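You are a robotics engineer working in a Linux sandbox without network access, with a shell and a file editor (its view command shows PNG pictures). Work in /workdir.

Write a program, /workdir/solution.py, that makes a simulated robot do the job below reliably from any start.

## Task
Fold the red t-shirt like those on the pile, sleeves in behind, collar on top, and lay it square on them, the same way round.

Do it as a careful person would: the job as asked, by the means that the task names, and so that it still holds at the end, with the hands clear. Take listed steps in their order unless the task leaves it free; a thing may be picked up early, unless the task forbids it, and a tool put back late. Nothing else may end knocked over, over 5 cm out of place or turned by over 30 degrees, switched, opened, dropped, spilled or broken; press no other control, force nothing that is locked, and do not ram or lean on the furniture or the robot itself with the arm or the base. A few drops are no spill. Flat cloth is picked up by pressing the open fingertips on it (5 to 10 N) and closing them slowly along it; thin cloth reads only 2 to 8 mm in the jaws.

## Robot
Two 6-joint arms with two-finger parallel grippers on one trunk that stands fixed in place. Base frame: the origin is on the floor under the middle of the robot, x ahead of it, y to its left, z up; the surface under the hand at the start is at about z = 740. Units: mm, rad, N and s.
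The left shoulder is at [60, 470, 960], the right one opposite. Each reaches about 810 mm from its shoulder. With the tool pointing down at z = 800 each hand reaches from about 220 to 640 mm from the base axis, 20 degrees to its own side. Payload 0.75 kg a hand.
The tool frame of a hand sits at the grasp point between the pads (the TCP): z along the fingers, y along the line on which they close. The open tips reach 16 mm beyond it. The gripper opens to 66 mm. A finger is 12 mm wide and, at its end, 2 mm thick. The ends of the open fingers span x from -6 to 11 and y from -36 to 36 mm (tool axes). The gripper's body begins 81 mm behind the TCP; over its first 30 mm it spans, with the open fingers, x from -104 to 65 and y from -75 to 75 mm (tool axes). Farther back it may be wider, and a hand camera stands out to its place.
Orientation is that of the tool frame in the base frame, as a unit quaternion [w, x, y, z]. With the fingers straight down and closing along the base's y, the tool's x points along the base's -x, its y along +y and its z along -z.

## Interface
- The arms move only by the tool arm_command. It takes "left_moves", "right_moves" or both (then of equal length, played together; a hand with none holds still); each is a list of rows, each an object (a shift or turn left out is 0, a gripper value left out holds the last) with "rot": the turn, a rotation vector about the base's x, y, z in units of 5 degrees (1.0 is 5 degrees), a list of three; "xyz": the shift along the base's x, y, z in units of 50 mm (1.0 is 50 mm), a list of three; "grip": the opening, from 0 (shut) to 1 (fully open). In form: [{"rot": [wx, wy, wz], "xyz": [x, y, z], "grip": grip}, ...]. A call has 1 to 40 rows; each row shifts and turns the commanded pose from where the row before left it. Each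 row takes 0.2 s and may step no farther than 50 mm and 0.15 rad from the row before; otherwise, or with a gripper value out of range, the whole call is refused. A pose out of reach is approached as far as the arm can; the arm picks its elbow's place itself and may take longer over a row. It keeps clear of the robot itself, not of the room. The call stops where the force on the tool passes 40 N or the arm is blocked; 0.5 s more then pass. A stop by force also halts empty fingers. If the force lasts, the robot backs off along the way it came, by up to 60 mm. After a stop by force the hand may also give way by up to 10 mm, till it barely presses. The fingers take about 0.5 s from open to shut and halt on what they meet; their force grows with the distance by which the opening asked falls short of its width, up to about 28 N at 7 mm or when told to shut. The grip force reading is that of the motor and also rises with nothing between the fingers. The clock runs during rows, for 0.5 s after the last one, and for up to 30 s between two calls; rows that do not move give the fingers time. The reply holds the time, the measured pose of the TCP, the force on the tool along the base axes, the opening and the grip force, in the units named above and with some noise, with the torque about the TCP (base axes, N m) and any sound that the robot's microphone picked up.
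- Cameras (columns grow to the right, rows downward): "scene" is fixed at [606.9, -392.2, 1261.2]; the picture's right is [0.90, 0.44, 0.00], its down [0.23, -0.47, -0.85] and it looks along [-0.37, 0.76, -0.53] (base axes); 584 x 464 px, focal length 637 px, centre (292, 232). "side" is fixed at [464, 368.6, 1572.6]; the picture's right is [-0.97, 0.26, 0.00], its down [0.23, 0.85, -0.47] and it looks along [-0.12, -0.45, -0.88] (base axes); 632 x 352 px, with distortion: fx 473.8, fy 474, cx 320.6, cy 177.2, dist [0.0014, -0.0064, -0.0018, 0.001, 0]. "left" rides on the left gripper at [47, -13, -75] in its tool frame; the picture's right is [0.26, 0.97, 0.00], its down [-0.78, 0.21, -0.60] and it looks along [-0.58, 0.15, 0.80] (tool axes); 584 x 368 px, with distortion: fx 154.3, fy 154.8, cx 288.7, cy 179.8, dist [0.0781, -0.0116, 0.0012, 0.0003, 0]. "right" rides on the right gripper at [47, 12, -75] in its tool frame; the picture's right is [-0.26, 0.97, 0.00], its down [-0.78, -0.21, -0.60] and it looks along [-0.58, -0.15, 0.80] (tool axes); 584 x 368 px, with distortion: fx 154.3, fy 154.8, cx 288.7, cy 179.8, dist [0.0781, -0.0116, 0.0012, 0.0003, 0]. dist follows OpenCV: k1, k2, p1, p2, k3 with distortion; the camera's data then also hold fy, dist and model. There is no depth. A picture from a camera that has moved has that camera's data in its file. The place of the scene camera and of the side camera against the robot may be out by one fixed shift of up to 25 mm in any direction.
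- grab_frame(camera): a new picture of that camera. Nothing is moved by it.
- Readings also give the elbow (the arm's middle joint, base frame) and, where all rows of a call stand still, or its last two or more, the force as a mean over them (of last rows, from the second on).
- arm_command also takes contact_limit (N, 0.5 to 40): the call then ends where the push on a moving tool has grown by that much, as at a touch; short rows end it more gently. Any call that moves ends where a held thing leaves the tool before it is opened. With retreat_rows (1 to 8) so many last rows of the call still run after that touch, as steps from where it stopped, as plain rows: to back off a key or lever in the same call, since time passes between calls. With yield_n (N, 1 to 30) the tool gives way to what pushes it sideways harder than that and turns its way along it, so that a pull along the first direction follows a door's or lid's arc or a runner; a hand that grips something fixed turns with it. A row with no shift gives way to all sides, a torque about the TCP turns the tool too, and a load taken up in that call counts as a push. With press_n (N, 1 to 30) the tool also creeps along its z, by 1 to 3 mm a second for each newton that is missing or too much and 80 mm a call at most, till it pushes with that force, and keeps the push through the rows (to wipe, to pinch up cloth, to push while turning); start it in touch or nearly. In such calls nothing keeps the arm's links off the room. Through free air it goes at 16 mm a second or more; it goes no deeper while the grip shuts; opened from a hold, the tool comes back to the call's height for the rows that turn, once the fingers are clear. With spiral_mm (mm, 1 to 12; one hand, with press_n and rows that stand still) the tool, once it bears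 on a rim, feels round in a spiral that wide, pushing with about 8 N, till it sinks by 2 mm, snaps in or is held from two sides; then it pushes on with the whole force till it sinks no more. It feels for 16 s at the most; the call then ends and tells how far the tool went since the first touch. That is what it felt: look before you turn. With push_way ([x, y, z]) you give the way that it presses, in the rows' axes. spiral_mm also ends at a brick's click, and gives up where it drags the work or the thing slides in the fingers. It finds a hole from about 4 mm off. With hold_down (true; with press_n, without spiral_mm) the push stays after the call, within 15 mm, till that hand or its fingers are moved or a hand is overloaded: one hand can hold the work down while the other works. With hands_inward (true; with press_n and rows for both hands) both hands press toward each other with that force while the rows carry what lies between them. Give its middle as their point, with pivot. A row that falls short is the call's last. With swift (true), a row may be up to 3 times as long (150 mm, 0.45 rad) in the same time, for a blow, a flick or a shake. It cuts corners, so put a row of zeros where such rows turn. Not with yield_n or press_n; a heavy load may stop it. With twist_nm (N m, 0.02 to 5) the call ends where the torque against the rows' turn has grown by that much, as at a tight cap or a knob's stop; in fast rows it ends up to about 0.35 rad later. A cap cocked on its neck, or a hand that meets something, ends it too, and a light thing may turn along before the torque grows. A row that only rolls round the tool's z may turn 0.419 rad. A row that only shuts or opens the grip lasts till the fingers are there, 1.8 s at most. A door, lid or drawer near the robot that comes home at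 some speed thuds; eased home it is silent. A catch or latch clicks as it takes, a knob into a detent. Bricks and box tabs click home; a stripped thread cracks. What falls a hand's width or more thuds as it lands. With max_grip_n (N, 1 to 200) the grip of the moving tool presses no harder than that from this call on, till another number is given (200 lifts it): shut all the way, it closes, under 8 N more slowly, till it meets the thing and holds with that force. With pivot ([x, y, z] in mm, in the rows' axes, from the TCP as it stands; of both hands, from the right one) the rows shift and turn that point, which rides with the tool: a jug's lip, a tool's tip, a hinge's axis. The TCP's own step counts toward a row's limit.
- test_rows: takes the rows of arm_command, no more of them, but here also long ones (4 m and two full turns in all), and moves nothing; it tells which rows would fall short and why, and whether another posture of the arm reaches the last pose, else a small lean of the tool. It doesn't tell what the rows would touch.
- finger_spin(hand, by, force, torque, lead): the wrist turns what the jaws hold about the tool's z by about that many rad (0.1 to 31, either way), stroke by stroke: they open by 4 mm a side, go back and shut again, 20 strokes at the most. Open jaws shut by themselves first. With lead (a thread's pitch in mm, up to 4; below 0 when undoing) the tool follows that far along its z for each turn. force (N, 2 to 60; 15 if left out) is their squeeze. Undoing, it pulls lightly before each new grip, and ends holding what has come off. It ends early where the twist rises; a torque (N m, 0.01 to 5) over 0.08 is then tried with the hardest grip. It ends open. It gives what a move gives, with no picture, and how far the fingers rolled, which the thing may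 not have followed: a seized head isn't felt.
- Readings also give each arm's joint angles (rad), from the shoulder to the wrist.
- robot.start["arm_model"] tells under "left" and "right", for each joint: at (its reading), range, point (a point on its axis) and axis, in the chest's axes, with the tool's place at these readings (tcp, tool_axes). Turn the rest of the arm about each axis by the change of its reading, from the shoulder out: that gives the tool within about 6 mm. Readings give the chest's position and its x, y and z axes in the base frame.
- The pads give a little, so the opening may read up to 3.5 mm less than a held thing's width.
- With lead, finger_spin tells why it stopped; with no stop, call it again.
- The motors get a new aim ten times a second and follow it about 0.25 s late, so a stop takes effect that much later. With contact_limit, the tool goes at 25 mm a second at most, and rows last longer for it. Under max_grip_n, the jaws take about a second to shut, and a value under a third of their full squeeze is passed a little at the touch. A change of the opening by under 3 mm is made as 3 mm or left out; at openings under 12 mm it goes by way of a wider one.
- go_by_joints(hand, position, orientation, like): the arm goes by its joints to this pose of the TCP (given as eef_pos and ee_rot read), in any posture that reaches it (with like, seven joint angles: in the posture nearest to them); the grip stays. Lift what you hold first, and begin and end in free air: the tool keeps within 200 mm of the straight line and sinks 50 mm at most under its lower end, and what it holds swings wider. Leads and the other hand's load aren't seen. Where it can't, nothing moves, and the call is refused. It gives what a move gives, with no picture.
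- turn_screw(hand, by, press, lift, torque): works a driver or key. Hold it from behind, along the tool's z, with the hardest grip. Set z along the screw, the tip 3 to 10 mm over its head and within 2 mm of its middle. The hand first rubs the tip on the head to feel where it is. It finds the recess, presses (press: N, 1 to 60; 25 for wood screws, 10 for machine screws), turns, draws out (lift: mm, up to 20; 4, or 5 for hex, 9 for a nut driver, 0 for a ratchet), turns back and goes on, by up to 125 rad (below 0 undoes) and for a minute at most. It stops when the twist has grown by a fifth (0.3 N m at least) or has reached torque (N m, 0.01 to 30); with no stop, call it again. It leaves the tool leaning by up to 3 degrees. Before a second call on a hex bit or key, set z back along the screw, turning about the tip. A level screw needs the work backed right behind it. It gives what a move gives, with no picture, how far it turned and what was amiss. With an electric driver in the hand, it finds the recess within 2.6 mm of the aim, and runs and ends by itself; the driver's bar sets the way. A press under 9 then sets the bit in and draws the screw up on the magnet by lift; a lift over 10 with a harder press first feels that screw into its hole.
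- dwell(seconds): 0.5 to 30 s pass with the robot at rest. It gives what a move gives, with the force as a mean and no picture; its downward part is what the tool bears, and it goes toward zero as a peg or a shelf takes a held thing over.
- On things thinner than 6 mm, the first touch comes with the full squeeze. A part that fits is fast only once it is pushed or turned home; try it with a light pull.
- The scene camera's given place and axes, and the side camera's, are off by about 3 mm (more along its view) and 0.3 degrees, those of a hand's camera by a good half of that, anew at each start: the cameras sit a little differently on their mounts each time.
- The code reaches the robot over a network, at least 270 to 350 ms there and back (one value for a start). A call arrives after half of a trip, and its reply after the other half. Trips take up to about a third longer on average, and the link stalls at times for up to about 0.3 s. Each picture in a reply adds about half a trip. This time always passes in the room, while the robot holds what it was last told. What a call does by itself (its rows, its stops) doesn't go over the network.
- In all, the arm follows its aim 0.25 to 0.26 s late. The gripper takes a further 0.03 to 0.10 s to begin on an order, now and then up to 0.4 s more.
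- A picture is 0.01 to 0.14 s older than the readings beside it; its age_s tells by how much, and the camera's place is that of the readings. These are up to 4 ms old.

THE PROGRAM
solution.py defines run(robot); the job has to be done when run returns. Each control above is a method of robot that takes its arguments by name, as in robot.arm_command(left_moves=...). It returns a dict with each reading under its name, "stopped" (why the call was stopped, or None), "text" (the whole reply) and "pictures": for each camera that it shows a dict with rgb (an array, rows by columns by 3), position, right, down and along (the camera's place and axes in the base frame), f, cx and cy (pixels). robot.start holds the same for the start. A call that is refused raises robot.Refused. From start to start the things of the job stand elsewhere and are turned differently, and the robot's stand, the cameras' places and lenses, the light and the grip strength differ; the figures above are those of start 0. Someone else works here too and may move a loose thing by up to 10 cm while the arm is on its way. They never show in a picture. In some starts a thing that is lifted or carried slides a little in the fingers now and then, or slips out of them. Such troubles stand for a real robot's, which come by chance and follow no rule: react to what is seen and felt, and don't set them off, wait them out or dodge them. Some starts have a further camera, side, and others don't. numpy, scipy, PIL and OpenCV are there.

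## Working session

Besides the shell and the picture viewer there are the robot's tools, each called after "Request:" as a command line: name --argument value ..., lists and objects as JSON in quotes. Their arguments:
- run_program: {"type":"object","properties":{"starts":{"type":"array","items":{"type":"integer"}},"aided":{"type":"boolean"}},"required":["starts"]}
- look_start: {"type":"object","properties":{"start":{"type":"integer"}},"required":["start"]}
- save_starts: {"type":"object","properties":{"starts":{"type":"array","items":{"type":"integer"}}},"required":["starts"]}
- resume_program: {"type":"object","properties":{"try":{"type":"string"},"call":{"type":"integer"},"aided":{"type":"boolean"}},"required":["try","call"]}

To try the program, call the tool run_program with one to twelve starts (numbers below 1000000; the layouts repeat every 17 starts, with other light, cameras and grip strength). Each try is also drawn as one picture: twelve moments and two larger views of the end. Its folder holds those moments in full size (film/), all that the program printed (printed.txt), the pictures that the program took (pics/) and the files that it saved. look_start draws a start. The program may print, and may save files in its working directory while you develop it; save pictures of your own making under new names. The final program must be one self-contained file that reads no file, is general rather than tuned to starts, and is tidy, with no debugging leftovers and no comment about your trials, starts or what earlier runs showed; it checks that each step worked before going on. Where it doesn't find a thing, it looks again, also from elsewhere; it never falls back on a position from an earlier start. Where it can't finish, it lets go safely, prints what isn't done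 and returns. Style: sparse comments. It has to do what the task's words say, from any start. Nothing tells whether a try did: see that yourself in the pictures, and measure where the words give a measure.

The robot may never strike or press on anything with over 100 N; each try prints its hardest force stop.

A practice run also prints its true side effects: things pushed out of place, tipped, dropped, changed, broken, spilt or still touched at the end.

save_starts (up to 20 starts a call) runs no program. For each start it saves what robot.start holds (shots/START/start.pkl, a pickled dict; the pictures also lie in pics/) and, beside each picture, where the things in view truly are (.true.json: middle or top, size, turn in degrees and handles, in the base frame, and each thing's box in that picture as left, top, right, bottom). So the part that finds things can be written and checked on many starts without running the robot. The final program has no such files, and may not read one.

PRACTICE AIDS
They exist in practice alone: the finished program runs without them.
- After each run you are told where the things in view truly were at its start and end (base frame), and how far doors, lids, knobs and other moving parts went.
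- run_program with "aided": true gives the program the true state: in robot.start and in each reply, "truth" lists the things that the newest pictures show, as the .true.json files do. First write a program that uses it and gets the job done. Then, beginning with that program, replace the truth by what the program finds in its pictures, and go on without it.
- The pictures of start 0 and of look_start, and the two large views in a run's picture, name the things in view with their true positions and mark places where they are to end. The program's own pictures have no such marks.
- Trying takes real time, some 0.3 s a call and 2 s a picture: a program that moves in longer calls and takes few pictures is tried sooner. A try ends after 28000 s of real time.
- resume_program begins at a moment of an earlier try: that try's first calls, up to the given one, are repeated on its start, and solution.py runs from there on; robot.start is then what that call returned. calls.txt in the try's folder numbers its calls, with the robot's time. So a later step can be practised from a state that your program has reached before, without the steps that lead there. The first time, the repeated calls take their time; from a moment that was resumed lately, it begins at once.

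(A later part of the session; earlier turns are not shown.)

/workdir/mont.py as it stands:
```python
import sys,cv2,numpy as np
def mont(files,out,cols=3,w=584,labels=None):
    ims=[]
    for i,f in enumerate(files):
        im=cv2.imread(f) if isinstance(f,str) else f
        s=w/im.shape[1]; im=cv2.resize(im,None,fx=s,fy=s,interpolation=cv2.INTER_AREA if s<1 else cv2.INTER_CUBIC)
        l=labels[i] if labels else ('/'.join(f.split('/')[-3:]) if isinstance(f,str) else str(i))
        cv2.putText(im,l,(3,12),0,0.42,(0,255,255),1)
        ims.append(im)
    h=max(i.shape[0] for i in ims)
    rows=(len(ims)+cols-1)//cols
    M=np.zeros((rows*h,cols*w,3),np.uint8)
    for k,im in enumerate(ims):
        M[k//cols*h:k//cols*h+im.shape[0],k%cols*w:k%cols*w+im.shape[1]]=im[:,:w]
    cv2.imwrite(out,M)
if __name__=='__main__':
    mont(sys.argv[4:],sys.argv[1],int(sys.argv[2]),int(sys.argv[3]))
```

View /workdir/v/a.png

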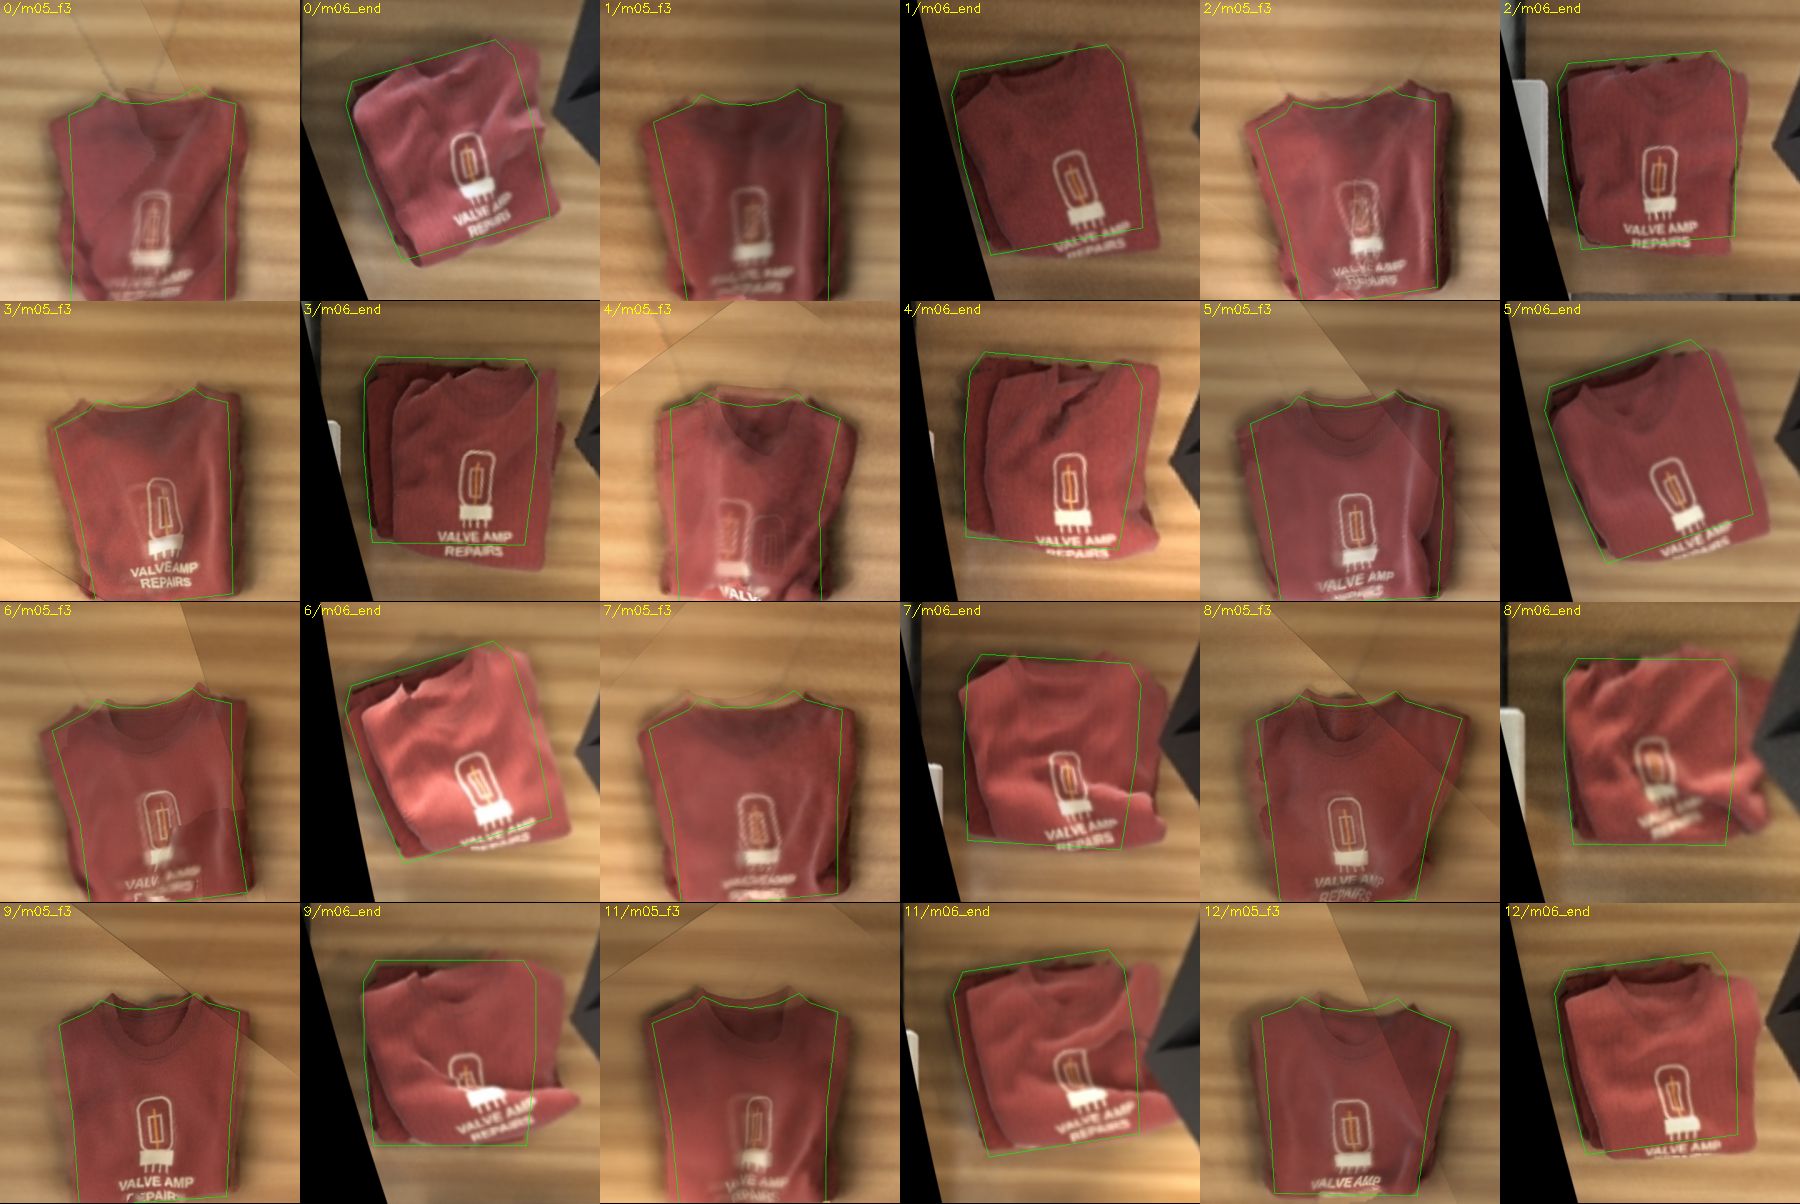

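```bash
cd /workdir && cat endv.py; cat oc.py; cat sh.py; cat p_dbg.py; ls runs/016_start7/pics | head -80; ls runs/016_start7/film
```

```text
import sys,glob,re,os,cv2,numpy as np
from vis import *
from mont import mont
# endv.py run : close-ups of the last side and scene pictures around the pile
run=int(sys.argv[1]);ims=[];lab=[];N=330
for d in sorted(glob.glob(f'runs/{run:03d}_start*'),key=lambda d:int(d.split('start')[1])):
    L=[l for l in open(d+'/log.txt') if l.startswith('PILE')]
    x,y=[float(t) for t in L[-1].split('[')[1].split(']')[0].split()[:2]]
    for cam in ('left','side','scene'):
        P=sorted(glob.glob(f'{d}/pics/*_{cam}.png'))
        if not P: ims.append(np.zeros((N,N,3),'u1'));lab.append('');continue
        g=P[-1];p=load(g);C=np.array([x,y,785],float);u,v=proj(p,C);R=p['f']*175/np.linalg.norm(C-p['position'])
        M=np.array([[2*R/N,0,u-R],[0,2*R/N,v-R]],float);ims.append(cv2.warpAffine(p['rgb'][...,::-1].copy(),M,(N,N),flags=cv2.INTER_CUBIC|cv2.WARP_INVERSE_MAP));lab.append(d.split('start')[1]+' '+cam)
mont(ims,'v/a.png',6,N,lab)
import sys,re,glob,numpy as np
np.set_printoptions(suppress=True,precision=0,linewidth=220)
run=int(sys.argv[1])
for d in sorted(glob.glob(f'runs/{run:03d}_start*'),key=lambda d:int(d.split('start')[1])):
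    L=open(d+'/log.txt').read().split('\n');print('==',d.split('start')[1],L[0].split('{')[-1].split('}')[0].replace("'",'').replace(' ',''));tag=None;out={};p0=None;tp=None
    for l in L:
        if 'NOT DONE' in l or ('stopped' in l and 'pinch' not in l): print('   !',l[:170])
        if "TRUTH {'name': 'folded" in l:
            t=eval(l[8:])
            if t['centre'][2]>765: tp=np.r_[t['centre'][:2],t['yaw']+90];p0=tp if p0 is None else p0
        if l.startswith('PILE'): pile=np.array(l.split('[')[1].split(']')[0].split(),float)
        if l.startswith('SHIRT'):
            fr=np.array(l.split('[')[1].split(']')[0].split(),float);tag='f'+l.split()[2]
            if tag<'f2': tag=None
        if 'trace_end' in l: tag='end';fr=tp if tp is not None else pile;ov=l[16:]
        if tag and "TRUTH {'name': 'red" in l:
            t=eval(l[8:]);a=np.radians(fr[2]);R=np.array([[np.cos(a),np.sin(a)],[-np.sin(a),np.cos(a)]])
            o=lambda c:np.c_[(np.array(c)[:,:2]-fr[:2])@R.T,np.array(c)[:,2]-740].round().astype(int)
            c=o(t['own_corners']);b=np.array(sorted(o(t['corners']).tolist()));n=sorted(b[:2].tolist(),key=lambda q:-q[1]);f=sorted(b[2:].tolist(),key=lambda q:-q[1]);k=o([t['neck']])[0]
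            s=f"hem {c[0,1]:4d}{c[1,1]:4d} slv {c[2,1]:4d}{c[3,1]:4d} near {n[0][1]:4d}{n[1][1]:5d} ={n[0][1]-n[1][1]} far {f[0][1]:4d}{f[1][1]:5d} ={f[0][1]-f[1][1]}"
            if tag!='f2': s+=f" | u near {n[0][0]} {n[1][0]} far {f[0][0]} {f[1][0]} hem {c[0,0]} {c[1,0]} neck {k[0]},{k[1]} top {t['top_z']-740:.0f} zmin {min(c[:,2].min(),b[:,2].min())}"
            if tag=='end': s+=f" pile {tp-p0 if tp is not None else ''}{ov}"
            out[tag+('2' if tag=='end' and 'end' in out else '')]=s;tag=None
    for k,s in out.items(): print('  ',k.ljust(4),s)
import sys,re,subprocess,numpy as np
for run in sys.argv[1:]:
    out=subprocess.run(['python3','oc.py',run],capture_output=True,text=True).stdout.split('== ')[1:]
    for b in out:
        L=b.split('\n');s=L[0].split()[0]
        def g(t):
            l=[l for l in L if l.startswith('   '+t+' ')]
            if not l: return None
            return np.array(re.findall(r'-?\d+',l[0][7:].split('pile')[0]),int)
        a,e=g('f3'),g('end')
        if a is None or e is None: continue
        log=open(f'runs/{int(run):03d}_start{s}/log.txt').read().split('\n')
        sc=[re.search(r'l \[(.*?)\] e\[(.*?)\] Fz (\S+) w (\S+)',l) for l in log if l.startswith('  scoop')][-3:]
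        f3=np.array([l for l in log if l.startswith('SHIRT look 3')][-1].split('[')[1].split(']')[0].split(),float)
        edge=f3[1]+np.radians(f3[2])*(float(sc[0][1].split()[0])-f3[0])+f3[5]
        d=e-a;nk=d[17]
        print(run,s.rjust(2),'neck',f'{e[17]:3d} rel. to neck: hem {d[0]-nk:4d}{d[1]-nk:4d} slv {d[2]-nk:4d}{d[3]-nk:4d} near {d[4]-nk:4d}{d[5]-nk:4d} far {d[7]-nk:4d}{d[8]-nk:4d} |',' '.join(f"d{edge-float(m[1].split()[1]):.0f},z{float(m[1].split()[2])-740:.0f},F{float(m[3]):.0f}" for m in sc),'w',sc[-1][4],L[0].split(' ',1)[1][:60])
import time,sys
np.set_printoptions(suppress=True,precision=1,linewidth=220)
def LOG(*a):
    with open('log.txt','a') as f: print(*a,file=f)
T=dict(w1=(84,97),w2=(82,97),half=31,cut=240,xdz=-6,xroll=0,xtaut=3,xop=58.,xspeed=240,pstep=7,scoop=(55,34,52,26),ahead=2,endu=-8,carry=0,high=105,grip=42,cspeed=230,endz=24,pats=(55,0,-55),nudge=None)
T0=time.time()
STARTX={452:0,339:1,375:2,387:3,386:5,404:7,349:8,382:9,446:11,422:12,354:13,447:14,352:15,431:16}
def startno(robot):
    x,y,z=robot.start['left_eef_pos']
    if int(x)==364: return 4 if y<300 else 6
    if int(x)==452 and y<350: return 10
    return STARTX.get(int(x),-1)
def trace_start(robot):
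    n=startno(robot);T.update(VAR.get(n,{}));LOG('LAYOUT',n,VAR.get(n,{}),'cams',list(robot.start['pictures']))
def trace_move(A,paths):
    r=A.reply;f=sys._getframe(2)
    while f.f_code.co_name in('move','play','travel','carry'): f=f.f_back
    s=f"  {f.f_code.co_name:12s} t={r['clock']} real={time.time()-T0:.0f} {r.get('stopped') or ''}"
    for h in paths:
        q=A.read(h,A.aim[h][3]);s+=f" | {h[0]} {q[:3]} e{(q-A.aim[h])[:3]} Fz {r[h+'_ft_force'][2]} w {r[h+'_gripper_width']} {r[h+'_finger_force']}"
    x=r.get('text','').split('chest axes')[-1].split('\n',1)[1:]
    LOG(s,*[t.replace('\n',' ')[:300] for t in x if t.strip() and not r.get('stopped')])
def trace_snap(J,cams=('side','scene')):
    for c in cams:
        r=J.robot.grab_frame(camera=c if c in J.robot.start['pictures'] else 'scene')
    for t in r.get('truth') or []:
        LOG('  TRUTH',{k:v for k,v in t.items() if k not in('box','size','tilt','foot_top_z')})
_vi=View.__init__
def _vinit(s,c,p,m=None): _vi(s,c,p,m);s.rgb=np.asarray(p['rgb'])[...,::-1].copy()
View.__init__=_vinit
NP=[0]
def merged(views,polys,c,z,name,r=300,s=1.):
    if views[0] is None: return
    X,Y=np.meshgrid(np.arange(c[0]+r,c[0]-r,-s),np.arange(c[1]+r,c[1]-r,-s),indexing='ij');P=np.dstack([X,Y]).astype(float);acc=0;w=1e-9
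    for v in views:
        k=v.sample(cv2.erode(cv2.dilate(v.cloth|v.bare,disc(5)),disc(7)),P,z)+1e-4*v.sample(np.ones_like(v.cloth),P,z)
        k=(k*(abs(v.origin[2]-z)/np.linalg.norm(np.dstack([P,0*X+z])-v.origin,axis=2))**12*(1 if v.camera in HANDS else .3))[...,None];acc=acc+k*v.sample(v.rgb,P,z);w=w+k
    im=(acc/w).astype('u1')
    for p in polys: cv2.polylines(im,[np.c_[(c[1]+r-p[:,1])/s,(c[0]+r-p[:,0])/s].astype('i4')],True,(0,255,0))
    cv2.imwrite(f'm{NP[0]:02d}_{name}.png',im);NP[0]+=1
def trace_shirt(J,tag,*q):
    if J.folds==3: merged(sys._getframe(1).f_locals['views'],[shirt_outline(J.shirt,3)],shirt_outline(J.shirt,3).mean(0),765,'f3',180,.75)
    else: merged(sys._getframe(1).f_locals['views'],[shirt_outline(J.shirt,J.folds)],J.shirt,745,f'f{J.folds}',300,1.25)
    LOG('SHIRT',tag,J.folds,J.shirt,np.round(q,2).tolist(),'','table',J.eyes.table);trace_snap(J,('side',))
def trace_pile(J,pile,*q): LOG('PILE',pile,np.round(q,2).tolist())
def trace_end(J,V,over):
    merged(V[:1],[pile_outline(J.eyes.pile)],J.eyes.pile,797,'end',180,.75);LOG('  trace_end over',over,'stray',J.eyes.stray(V));trace_snap(J,('side',))


000_left.json
000_left.png
000_right.json
000_right.png
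000_scene.json
000_scene.png
000_side.json
000_side.png
002_left.json
002_left.png
003_right.json
003_right.png
005_scene.json
005_scene.png
007_left.json
007_left.png
008_right.json
008_right.png
009_scene.json
009_scene.png
010_side.json
010_side.png
012_scene.json
012_scene.png
019_left.json
019_left.png
020_right.json
020_right.png
021_scene.json
021_scene.png
022_side.json
022_side.png
024_scene.json
024_scene.png
035_left.json
035_left.png
036_right.json
036_right.png
037_scene.json
037_scene.png
038_side.json
038_side.png
040_scene.json
040_scene.png
051_left.json
051_left.png
052_right.json
052_right.png
053_scene.json
053_scene.png
054_side.json
054_side.png
057_scene.json
057_scene.png
064_left.json
064_left.png
065_right.json
065_right.png
066_scene.json
066_scene.png
067_side.json
067_side.png
070_scene.json
070_scene.png
080_left.json
080_left.png
081_right.json
081_right.png
082_scene.json
082_scene.png
083_side.json
083_side.png
085_left.json
085_left.png
086_scene.json
086_scene.png
088_scene.json
088_scene.png
105_left.json
105_left.png
00_0s.png
01_15s.png
02_28s.png
03_52s.png
04_65s.png
05_85s.png
06_99s.png
07_120s.png
08_136s.png
09_164s.png
10_190s.png
11_211s.png
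```

```bash
cd /workdir && cat p_arms.py p_head.py
```

```text
SHOULDER = {'left': np.array([60., 470., 960.]), 'right': np.array([60., -470., 960.])}
SIDE = {'left': 1, 'right': -1}
OPEN = 66.


class Unfinished(Exception):
    pass


def pose(p, z, yaw, lean=(0., 0.)):
    """Fingers down and closing across `yaw`; `lean` is the way that they point, in degrees."""
    return np.r_[p[0], p[1], z, yaw, lean]


def rotation(q):
    return (Rot.from_rotvec([q[5], -q[4], 0], degrees=True) * Rot.from_euler('z', q[3], degrees=True)
            * Rot.from_quat([0, 1, 0, 0]))


def by_fingertip(q, opening=0.):
    """The pose that has the tip of the finger on the tool's +y side where q has the TCP."""
    return q - np.r_[rotation(q).apply([0, opening / 2 + 1, 16]), 0, 0, 0]


def stretch(hand, q):
    return np.linalg.norm(q[:3] - rotation(q).apply([0, 0, 200]) - SHOULDER[hand])


def in_reach(hand, q):
    """The pose, leaned outward as far as the arm needs it."""
    q = q.copy()
    while stretch(hand, q) > 592 and np.hypot(*q[4:]) < 50:
        q[4:] += way(heading(q[:3] - SHOULDER[hand]))
    return q


class Arms:
    def __init__(self, robot):
        self.robot = robot
        self.reply = robot.start
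        self.aim = {h: self.read(h) for h in HANDS}

    def read(self, hand, near_yaw=0.):
        turn = Rot.from_quat(np.roll(self.reply[hand + '_ee_rot'], -1))
        z = turn.apply(UP)
        lean = np.degrees(np.arctan2(np.hypot(*z[:2]), -z[2])) * way(heading(z))
        rest = turn.inv() * rotation(np.r_[0, 0, 0, near_yaw, lean])
        return np.r_[self.reply[hand + '_eef_pos'], near_yaw + rest.as_rotvec(degrees=True)[2], lean]

    def wrist(self, hand):
        """The TCP, and the axes of the link before the last joint: the readings' error is steady in these."""
        model = self.robot.start['arm_model'][hand]
        roll = self.reply[hand + '_joint angles'][-1] * np.sign(np.dot(model['axis'][-1], model['tool_axes'][2]))
        return self.read(hand)[:3], (rotation(self.read(hand)) * Rot.from_euler('z', -roll)).as_matrix().T

    def width(self, hand):
        return self.reply[hand + '_gripper_width']

    def settle(self, hands):
        """Counts the next rows from where the hands are read, which makes up for sag and creep."""
        for hand in hands:
            self.aim[hand] = self.read(hand, self.aim[hand][3])

    def play(self, paths, **options):
        """paths: hand -> list of (pose, opening or None). False if the robot stopped on the way."""
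        for first in range(0, max(map(len, paths.values())), 40):
            moves = {}
            for hand, path in paths.items():
                rows = moves[hand + '_moves'] = []
                for q, opening in path[first:first + 40]:
                    turn = rotation(q) * rotation(self.aim[hand]).inv()
                    rows.append({'xyz': ((q - self.aim[hand])[:3] / 50).tolist(),
                                 'rot': (turn.as_rotvec(degrees=True) / 5).tolist()})
                    if opening is not None:
                        rows[-1]['grip'] = float(opening / OPEN)
                    self.aim[hand] = q
            try:
                self.reply = self.robot.arm_command(**moves, **options)
            except self.robot.Refused as why:
                self.reply = {**self.robot.dwell(seconds=.5), 'stopped': str(why)}
            trace_move(self, paths)
            if self.reply.get('stopped') or 'press_n' in options:
                self.settle(paths)
            if self.reply.get('stopped'):
                return False
        return True

    def move(self, stops, speed=240., opening=None, wait=0, rest=0, late=0., **options):
        """stops: list of {hand: pose}; the hands pass them together, easing in and out."""
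        lines = {h: np.array([self.aim[h]] + [in_reach(h, s[h]) for s in stops]) for h in stops[0]}
        legs = np.max([np.maximum(np.linalg.norm(d[:, :3], axis=1) / speed, np.linalg.norm(d[:, 3:], axis=1) / 40)
                       for d in (np.diff(line, axis=0) for line in lines.values())], 0)
        clock = np.r_[0, np.cumsum(legs + 1e-4)]
        count = int(np.ceil(clock[-1] / .2)) + 2
        pace = np.minimum(np.minimum(np.arange(count), np.arange(count)[::-1]) + .5, 2)
        times = np.r_[np.zeros(wait), np.cumsum(pace) / pace.sum(), np.ones(rest)] * clock[-1]
        return self.play({h: [(np.array([np.interp(t, clock, c) for c in line.T]),
                               opening if t >= late * clock[-1] else None) for t in times]
                          for h, line in lines.items()}, **options)

    def carry(self, stops, speed, retreat=0.):
        """Moves held cloth. If it slips out within the first `retreat` of the way, the hands go back. True if held."""
        hands = list(stops[0])
        line = [self.shifted(hands, 0 * UP)] + stops
        passed = 0
        for _ in range(3):
            through = self.move(line[passed + 1:], speed)
            held = all(self.width(h) > 1.2 for h in hands)
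            if through:
                break
            points = np.array([stop['left'][:3] for stop in line[passed:]])
            gaps = np.linalg.norm(points - self.aim['left'][:3], axis=1)
            passed += np.argmin(gaps[:-1] + gaps[1:] - np.linalg.norm(np.diff(points, axis=0), axis=1))
            if not held and passed < retreat * len(stops):
                self.move(line[passed::-1], 150)
                break
        return held

    def shifted(self, hands, shift):
        return {h: self.aim[h] + np.r_[shift, 0, 0, 0] for h in hands}

    def travel(self, goal, opening=None, rest=0):
        """Through free air, clear of the pile."""
        high = lambda q, z: np.r_[q[:2], max(q[2], z), q[3:]]
        stops = [{h: high(self.aim[h], TABLE + 115) for h in goal}, {h: high(goal[h], TABLE + 115) for h in goal}, goal]
        for _ in range(2):
            if self.move(stops, opening=opening, rest=rest, late=.6):
                return
        raise Unfinished('the arm is blocked on its way')

    def hover(self, goal, opening):
        self.travel(goal, opening)
        self.settle(goal)

    def let_go(self, hands, opening=26.):
        self.play({h: [(self.aim[h] + np.r_[0, 0, dz, 0, 0, 0], opening) for dz in (.5, 1, 1)] for h in hands})
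        self.move([self.shifted(hands, 70 * UP)])

    def withdraw(self):
        """Sets down what is still held and takes the hands clear."""
        holding = [h for h in HANDS if 1.2 < self.width(h) < 14]
        if holding:
            self.move([{h: np.r_[self.aim[h][:2], TABLE + 30, self.aim[h][3:]] for h in holding}], 100, contact_limit=15)
            self.let_go(holding, 40.)
        self.move([{h: np.r_[q[:2], max(q[2], TABLE + 200), q[3:]] for h, q in self.aim.items()}])


import cv2
import numpy as np
from scipy.spatial.transform import Rotation as Rot, Slerp

TABLE = 740.
HANDS = ('left', 'right')
UP = np.array([0., 0., 1.])


def way(deg):
    return np.array([np.cos(np.radians(deg)), np.sin(np.radians(deg))])


def heading(d):
    return np.degrees(np.arctan2(d[1], d[0]))


def wrap(deg):
    return (deg + 180) % 360 - 180


def at(p, z):
    return np.array([p[0], p[1], z], float)


def to_base(points, pose):
    """pose is x, y, heading; points are (along, to the left)."""
    return np.asarray(points, float) @ np.array([way(pose[2]), way(pose[2] + 90)]) + pose[:2]


def to_own(points, pose):
    return (np.asarray(points, float) - pose[:2]) @ np.array([way(pose[2]), way(pose[2] + 90)]).T
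```

```bash
cd /workdir && python3 endv.py 16; grep -E "scoop|lay_on|pat |PILE|SHIRT look 3" runs/016_start7/log.txt | cut -c1-170; echo; grep -E "scoop|lay_on|pat |PILE|SHIRT look 3" runs/016_start1/log.txt | cut -c1-170
```

```text
PILE [452.3 573.7  -3.4 224.8 207.1] [0.96, 0.96]
SHIRT look 3 [278.4  34.7   5.1 244.3 100.4 101.9 119.6  88.3  97.6 112.6] [0.98, 0.99, 0.0]  table [ 188.6  880.1 -191.9  750.3   -0.7]
PILE [453.2 575.   -3.4 223.7 207.9] [0.96, 0.97]
  scoop        t=147.0 real=1375  | l [394.8 155.1 780.2] e[-0.5 -0.4  0.2] Fz 3.3 w 65.9 0.1
  scoop        t=150.8 real=1407  | l [398.1 111.8 780.2] e[-0.6  0.1  0.2] Fz 3.1 w 65.9 0.1
  scoop        t=153.8 real=1450  | l [399.1 109.8 778.7] e[ 0.3 -0.8 -0.3] Fz 2.0 w 5.9 26.3
  lay_on_pile  t=157.8 real=1504  | l [449.  623.  821.8] e[-1.6 -8.6 -0.2] Fz 1.1 w 5.5 25.5
  lay_on_pile  t=160.3 real=1556  | l [448.7 649.4 872.9] e[ -3.3  -6.2 -17.8] Fz -2.3 w 35.5 0.1
  pat          t=163.9 real=1561  | l [456.3 626.4 874.7] e[-0.2 -3.5 -2.3] Fz -0.4 w 65.5 0.0
  pat          t=165.8 real=1585  | l [459.8 626.7 808.2] e[ 3.3 -3.2  6.2] Fz 4.9 w 65.5 0.2
  pat          t=167.6 real=1612  | l [453.6 572.5 865.7] e[  0.4  -2.5 -11.3] Fz -2.7 w 65.5 0.2
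  pat          t=169.5 real=1622  | l [456.2 571.7 806.9] e[ 3.  -3.3  4.9] Fz 2.4 w 65.5 0.1
  pat          t=171.3 real=1658  | l [447.3 518.1 865.8] e[ -2.6  -2.  -11.2] Fz -3.1 w 65.5 0.1
  pat          t=173.1 real=1674  | l [453.9 516.9 806.7] e[ 4.  -3.2  4.7] Fz 3.6 w 65.5 0.4
  pat          t=174.7 real=1723  | l [446.3 516.6 862.2] e[ -3.6  -3.5 -14.8] Fz -3.7 w 65.5 0.1

PILE [398.9 562.2  10.4 226.4 205. ] [0.91, 0.98]
PILE [398.2 564.5  10.5 224.8 208.5] [0.97, 0.98]
SHIRT look 3 [275.3  27.9   3.1 235.8  88.   97.5 117.4  80.6  89.   89.7] [0.99, 0.99, 0.0]  table [ 177.8  869.8 -199.1  752.5   -0.6]
PILE [398.2 565.7  10.4 223.6 209.1] [0.96, 0.98]
  scoop        t=148.6 real=1502  | l [392.  139.9 778.7] e[-0.1 -0.2 -1.3] Fz 2.5 w 66.0 0.1
  scoop        t=152.4 real=1519  | l [400.4  98.7 771.9] e[ 4.   2.4 -8.1] Fz 8.4 w 65.6 0.1
  scoop        t=160.1 real=1671  | l [392.2  92.3 768.1] e[ -4.3  -3.  -10.9] Fz -0.4 w 6.0 33.2
  lay_on_pile  t=164.3 real=1828  | l [385.6 606.3 826. ] e[ 2.3 -7.8  4. ] Fz 2.9 w 5.6 33.0
  lay_on_pile  t=166.7 real=1893  | l [373.1 628.3 876.3] e[ -5.6 -10.6 -14.6] Fz -3.5 w 35.6 0.1
  pat          t=170.3 real=1908  | l [388.4 613.  877.7] e[ 0.1 -6.8  0.7] Fz 1.3 w 65.6 0.0
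  pat          t=172.1 real=1932  | l [390.  612.2 807.4] e[ 1.7 -7.6  5.4] Fz 9.7 w 65.8 0.4
  pat          t=173.9 real=1960  | l [391.  559.3 863.6] e[ -7.2  -6.4 -13.4] Fz -4.7 w 65.6 0.0
  pat          t=175.7 real=1976  | l [400.3 559.1 806.5] e[ 2.1 -6.6  4.5] Fz 8.8 w 65.6 0.1
  pat          t=177.5 real=2005  | l [400.3 506.7 864.1] e[ -7.8  -4.9 -12.9] Fz -3.9 w 65.6 0.0
  pat          t=179.3 real=2012  | l [409.4 506.  807. ] e[ 1.3 -5.6  5. ] Fz 7.2 w 65.6 0.0
  pat          t=180.9 real=2030  | l [401.3 505.4 863.2] e[ -6.8  -6.2 -13.8] Fz -3.5 w 65.6 0.1
```

View /workdir/v/a.png

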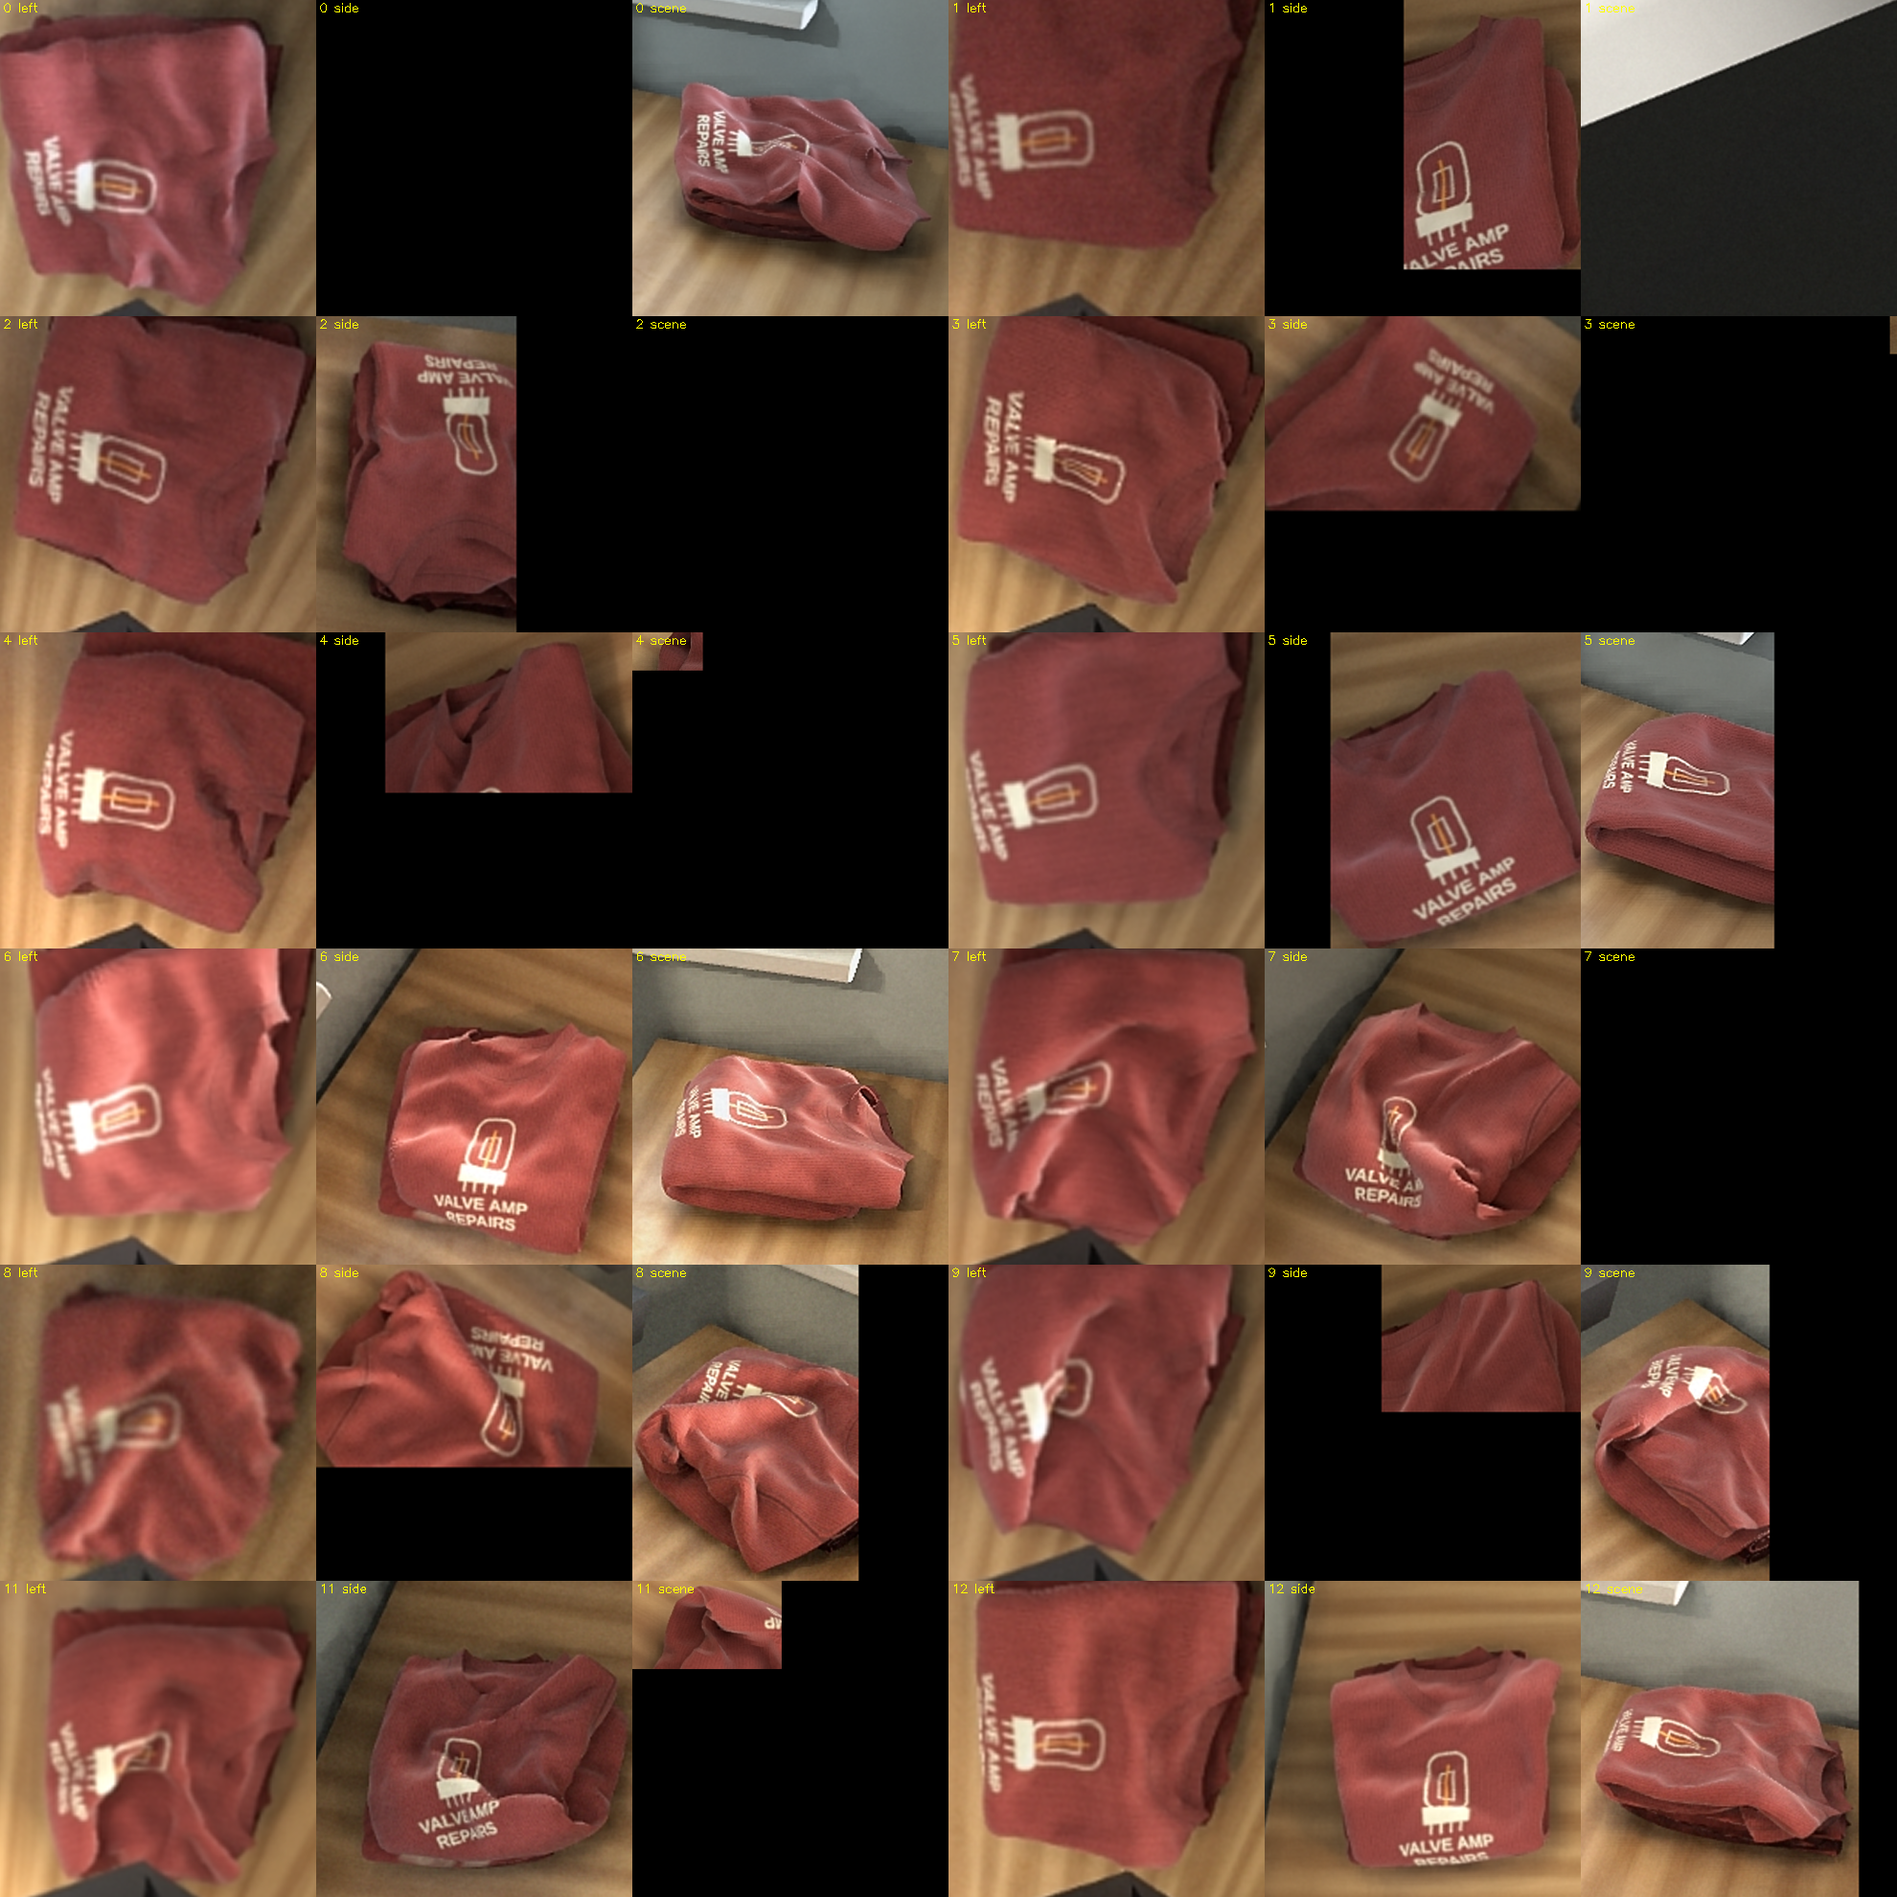

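```bash
cd /workdir && for s in 0 1 2 3 4 5 6 7 8 9 11 12; do echo -n "$s: "; grep -E "  scoop|  lay_on" runs/016_start$s/log.txt | awk '{printf "%s:%s ", $1,$2}'; ls runs/016_start$s/film | sed 's/.*_//; s/s.png//' | tail -4 | tr '\n' ' '; echo; done; tail -32 runs/016_start7/calls.txt | cut -c1-150; ls runs/014*/ runs/014*/film; cat mont.py; cat mk.sh
```

```text
0: scoop:t=152.4 scoop:t=156.2 scoop:t=159.4 lay_on_pile:t=163.7 lay_on_pile:t=166.1 121 141 170 186 
1: scoop:t=148.6 scoop:t=152.4 scoop:t=160.1 lay_on_pile:t=164.3 lay_on_pile:t=166.7 123 142 170 186 
2: scoop:t=152.5 scoop:t=156.3 scoop:t=159.8 lay_on_pile:t=164.0 lay_on_pile:t=166.5 125 140 170 187 
3: scoop:t=146.7 scoop:t=150.6 scoop:t=153.9 lay_on_pile:t=158.0 lay_on_pile:t=160.4 134 145 179 194 
4: scoop:t=146.3 scoop:t=150.2 scoop:t=153.4 lay_on_pile:t=157.8 lay_on_pile:t=160.2 120 135 164 180 
5: scoop:t=157.9 scoop:t=161.8 scoop:t=165.6 lay_on_pile:t=170.5 lay_on_pile:t=173.1 130 146 177 194 
6: scoop:t=143.0 scoop:t=146.8 scoop:t=149.7 lay_on_pile:t=153.9 lay_on_pile:t=156.3 117 136 160 176 
7: scoop:t=147.0 scoop:t=150.8 scoop:t=153.8 lay_on_pile:t=157.8 lay_on_pile:t=160.3 136 164 190 211 
8: scoop:t=164.1 scoop:t=167.9 scoop:t=181.0 lay_on_pile:t=185.0 lay_on_pile:t=187.5 145 162 202 224 
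9: scoop:t=158.7 scoop:t=162.6 scoop:t=170.4 lay_on_pile:t=174.2 lay_on_pile:t=176.8 139 157 191 214 
11: scoop:t=153.2 scoop:t=157.1 scoop:t=160.0 lay_on_pile:t=163.8 lay_on_pile:t=166.3 142 160 185 208 
12: scoop:t=148.9 scoop:t=152.8 scoop:t=156.4 lay_on_pile:t=162.3 lay_on_pile:t=164.7 128 142 174 185 
73 147.0 s arm_command
74 150.8 s arm_command
75 153.8 s arm_command
76 157.8 s arm_command
77 160.3 s arm_command
78 163.9 s arm_command
79 165.8 s arm_command
80 167.6 s arm_command
81 169.5 s arm_command
82 171.3 s arm_command
83 173.1 s arm_command
84 174.7 s arm_command
85 178.2 s arm_command
86 178.7 s grab_frame
87 179.2 s grab_frame
88 179.7 s grab_frame
89 183.3 s arm_command
90 185.2 s arm_command
91 188.2 s arm_command
92 189.9 s arm_command
93 194.1 s arm_command
94 194.4 s grab_frame
95 194.9 s grab_frame
96 195.5 s grab_frame
97 199.1 s arm_command
98 200.9 s arm_command
99 203.9 s arm_command
100 205.6 s arm_command
101 209.8 s arm_command
102 210.1 s grab_frame
103 210.6 s grab_frame
104 211.2 s grab_frame
runs/014_start8/:
calls.txt
film
film.png
log.txt
pics
printed.txt
solution.py

runs/014_start8/film:
00_0s.png
01_10s.png
02_22s.png
03_32s.png
04_45s.png
05_57s.png
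06_73s.png
07_85s.png
08_97s.png
09_110s.png
10_129s.png
11_139s.png
import sys,cv2,numpy as np
def mont(files,out,cols=3,w=584,labels=None):
    ims=[]
    for i,f in enumerate(files):
        im=cv2.imread(f) if isinstance(f,str) else f
        s=w/im.shape[1]; im=cv2.resize(im,None,fx=s,fy=s,interpolation=cv2.INTER_AREA if s<1 else cv2.INTER_CUBIC)
        l=labels[i] if labels else ('/'.join(f.split('/')[-3:]) if isinstance(f,str) else str(i))
        cv2.putText(im,l,(3,12),0,0.42,(0,255,255),1)
        ims.append(im)
    h=max(i.shape[0] for i in ims)
    rows=(len(ims)+cols-1)//cols
    M=np.zeros((rows*h,cols*w,3),np.uint8)
    for k,im in enumerate(ims):
        M[k//cols*h:k//cols*h+im.shape[0],k%cols*w:k%cols*w+im.shape[1]]=im[:,:w]
    cv2.imwrite(out,M)
if __name__=='__main__':
    mont(sys.argv[4:],sys.argv[1],int(sys.argv[2]),int(sys.argv[3]))
#!/bin/bash
cat p_head.py p_seg.py p_view.py p_shape.py p_eyes.py p_arms.py p_dbg.py var.py p_job.py > solution.py
python3 -m py_compile solution.py
```

```bash
cd /workdir && for s in 0 1 2 3 4 5 6 7 8 9 11 12; do echo "== $s"; grep -E "  scoop" runs/016_start$s/log.txt | cut -c1-330; done; python3 mont.py v/a.png 2 900 runs/016_start11/film/09_160s.png runs/016_start7/film/09_164s.png runs/016_start9/film/09_157s.png runs/016_start6/film/10_160s.png
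```

```text
== 0
  scoop        t=152.4 real=1493  | l [390.9 147.2 783.1] e[0.7 0.5 3.1] Fz 13.2 w 65.0 0.0
  scoop        t=156.2 real=1512  | l [389.5 104.3 783.6] e[0.3 1.6 3.6] Fz 2.1 w 65.7 0.1
  scoop        t=159.4 real=1598  | l [389.4  99.4 779.6] e[ 0.2 -2.2  0.6] Fz 3.1 w 10.2 27.4
== 1
  scoop        t=148.6 real=1502  | l [392.  139.9 778.7] e[-0.1 -0.2 -1.3] Fz 2.5 w 66.0 0.1
  scoop        t=152.4 real=1519  | l [400.4  98.7 771.9] e[ 4.   2.4 -8.1] Fz 8.4 w 65.6 0.1
  scoop        t=160.1 real=1671  | l [392.2  92.3 768.1] e[ -4.3  -3.  -10.9] Fz -0.4 w 6.0 33.2
== 2
  scoop        t=152.5 real=1513  | l [375.3 148.1 781. ] e[ 0.8 -0.2  1. ] Fz 3.2 w 66.1 0.1
  scoop        t=156.3 real=1550  | l [384.  107.7 775.8] e[ 3.5  2.9 -4.2] Fz 4.9 w 65.8 0.1
  scoop        t=159.8 real=1659  | l [377.1 100.  771.9] e[-3.6 -3.7 -7.1] Fz 0.7 w 7.6 28.2
== 3
  scoop        t=146.7 real=1432  | l [379.5 149.1 780.1] e[0.5 0.7 0.1] Fz 2.7 w 66.1 0.2
  scoop        t=150.6 real=1462  | l [389.4 109.3 776. ] e[ 5.   4.5 -4. ] Fz 5.4 w 65.7 0.0
  scoop        t=153.9 real=1503  | l [380.7  98.3 775.4] e[-3.9 -5.4 -3.6] Fz 0.9 w 5.7 27.0
== 4
  scoop        t=146.3 real=1336  | l [400.  128.4 781.4] e[-0.4  0.2  1.4] Fz 2.8 w 65.9 0.0
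  scoop        t=150.2 real=1391  | l [399.6  85.7 771.2] e[ 0.4  1.5 -8.8] Fz 3.9 w 65.9 0.0
  scoop        t=153.4 real=1443  | l [399.2  81.9 772.9] e[ 0.  -1.2 -6.1] Fz -0.5 w 5.8 25.6
== 5
  scoop        t=157.9 real=1593  | l [379.7 160.9 778.3] e[-3.8  2.  -1.7] Fz 2.3 w 66.0 0.0
  scoop        t=161.8 real=1618  | l [384.  117.3 775.7] e[-3.2  2.3 -4.3] Fz 1.0 w 66.0 0.0
  scoop        t=165.6 real=1704  | l [387.9 112.8 777. ] e[ 0.6 -1.2 -2. ] Fz 1.7 w 6.1 22.0
== 6
  scoop        t=143.0 real=1366  | l [378.2 158.7 780.9] e[-3.4  2.   0.9] Fz 3.5 w 66.1 0.0
  scoop        t=146.8 real=1408  | l [384.7 114.5 773.8] e[-3.2  1.3 -6.2] Fz 3.1 w 66.1 0.1
  scoop        t=149.7 real=1451  | l [387.6 111.7 774.2] e[-0.5 -0.4 -4.8] Fz 1.1 w 6.3 23.9
== 7
  scoop        t=147.0 real=1375  | l [394.8 155.1 780.2] e[-0.5 -0.4  0.2] Fz 3.3 w 65.9 0.1
  scoop        t=150.8 real=1407  | l [398.1 111.8 780.2] e[-0.6  0.1  0.2] Fz 3.1 w 65.9 0.1
  scoop        t=153.8 real=1450  | l [399.1 109.8 778.7] e[ 0.3 -0.8 -0.3] Fz 2.0 w 5.9 26.3
== 8
  scoop        t=164.1 real=1786  | l [393.2 145.4 782.5] e[-1.4 -0.8  2.5] Fz 12.5 w 65.1 0.0
  scoop        t=167.9 real=1835  | l [391.4 103.6 784.4] e[-0.6  1.3  4.4] Fz 2.5 w 65.9 0.4
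  scoop        t=181.0 real=2045  | l [393.8  98.8 780.2] e[ 1.8 -2.4  1.2] Fz 0.8 w 9.0 12.2
== 9
  scoop        t=158.7 real=1504  | l [394.5 145.  779.8] e[-0.7  0.6 -0.2] Fz 5.6 w 65.8 0.1
  scoop        t=162.6 real=1537  | l [396.8 103.2 781. ] e[0.7 2.8 1. ] Fz 2.2 w 66.0 0.0
  scoop        t=170.4 real=1693  | l [398.   97.1 779.3] e[ 1.8 -2.2  0.3] Fz 0.5 w 6.6 15.2
== 11
  scoop        t=153.2 real=1527  | l [404.6 148.2 781. ] e[0.3 1.4 1. ] Fz 7.1 w 65.5 0.0
  scoop        t=157.1 real=1577  | l [407.2 105.1 782.3] e[1.2 2.3 2.3] Fz 2.3 w 66.1 0.0
  scoop        t=160.0 real=1636  | l [406.8  99.9 779. ] e[ 0.7 -1.9  0. ] Fz 1.9 w 6.8 22.2
== 12
  scoop        t=148.9 real=1478  | l [395.4 141.5 778.6] e[-3.8  1.1 -1.4] Fz 2.5 w 66.0 0.0
  scoop        t=152.8 real=1497  | l [396.5 100.4 769.3] e[ -0.    3.9 -10.7] Fz 7.8 w 66.0 0.0
  scoop        t=156.4 real=1569  | l [392.7  94.3 768.8] e[ -3.7  -1.1 -10.2] Fz -0.4 w 8.1 21.9
```

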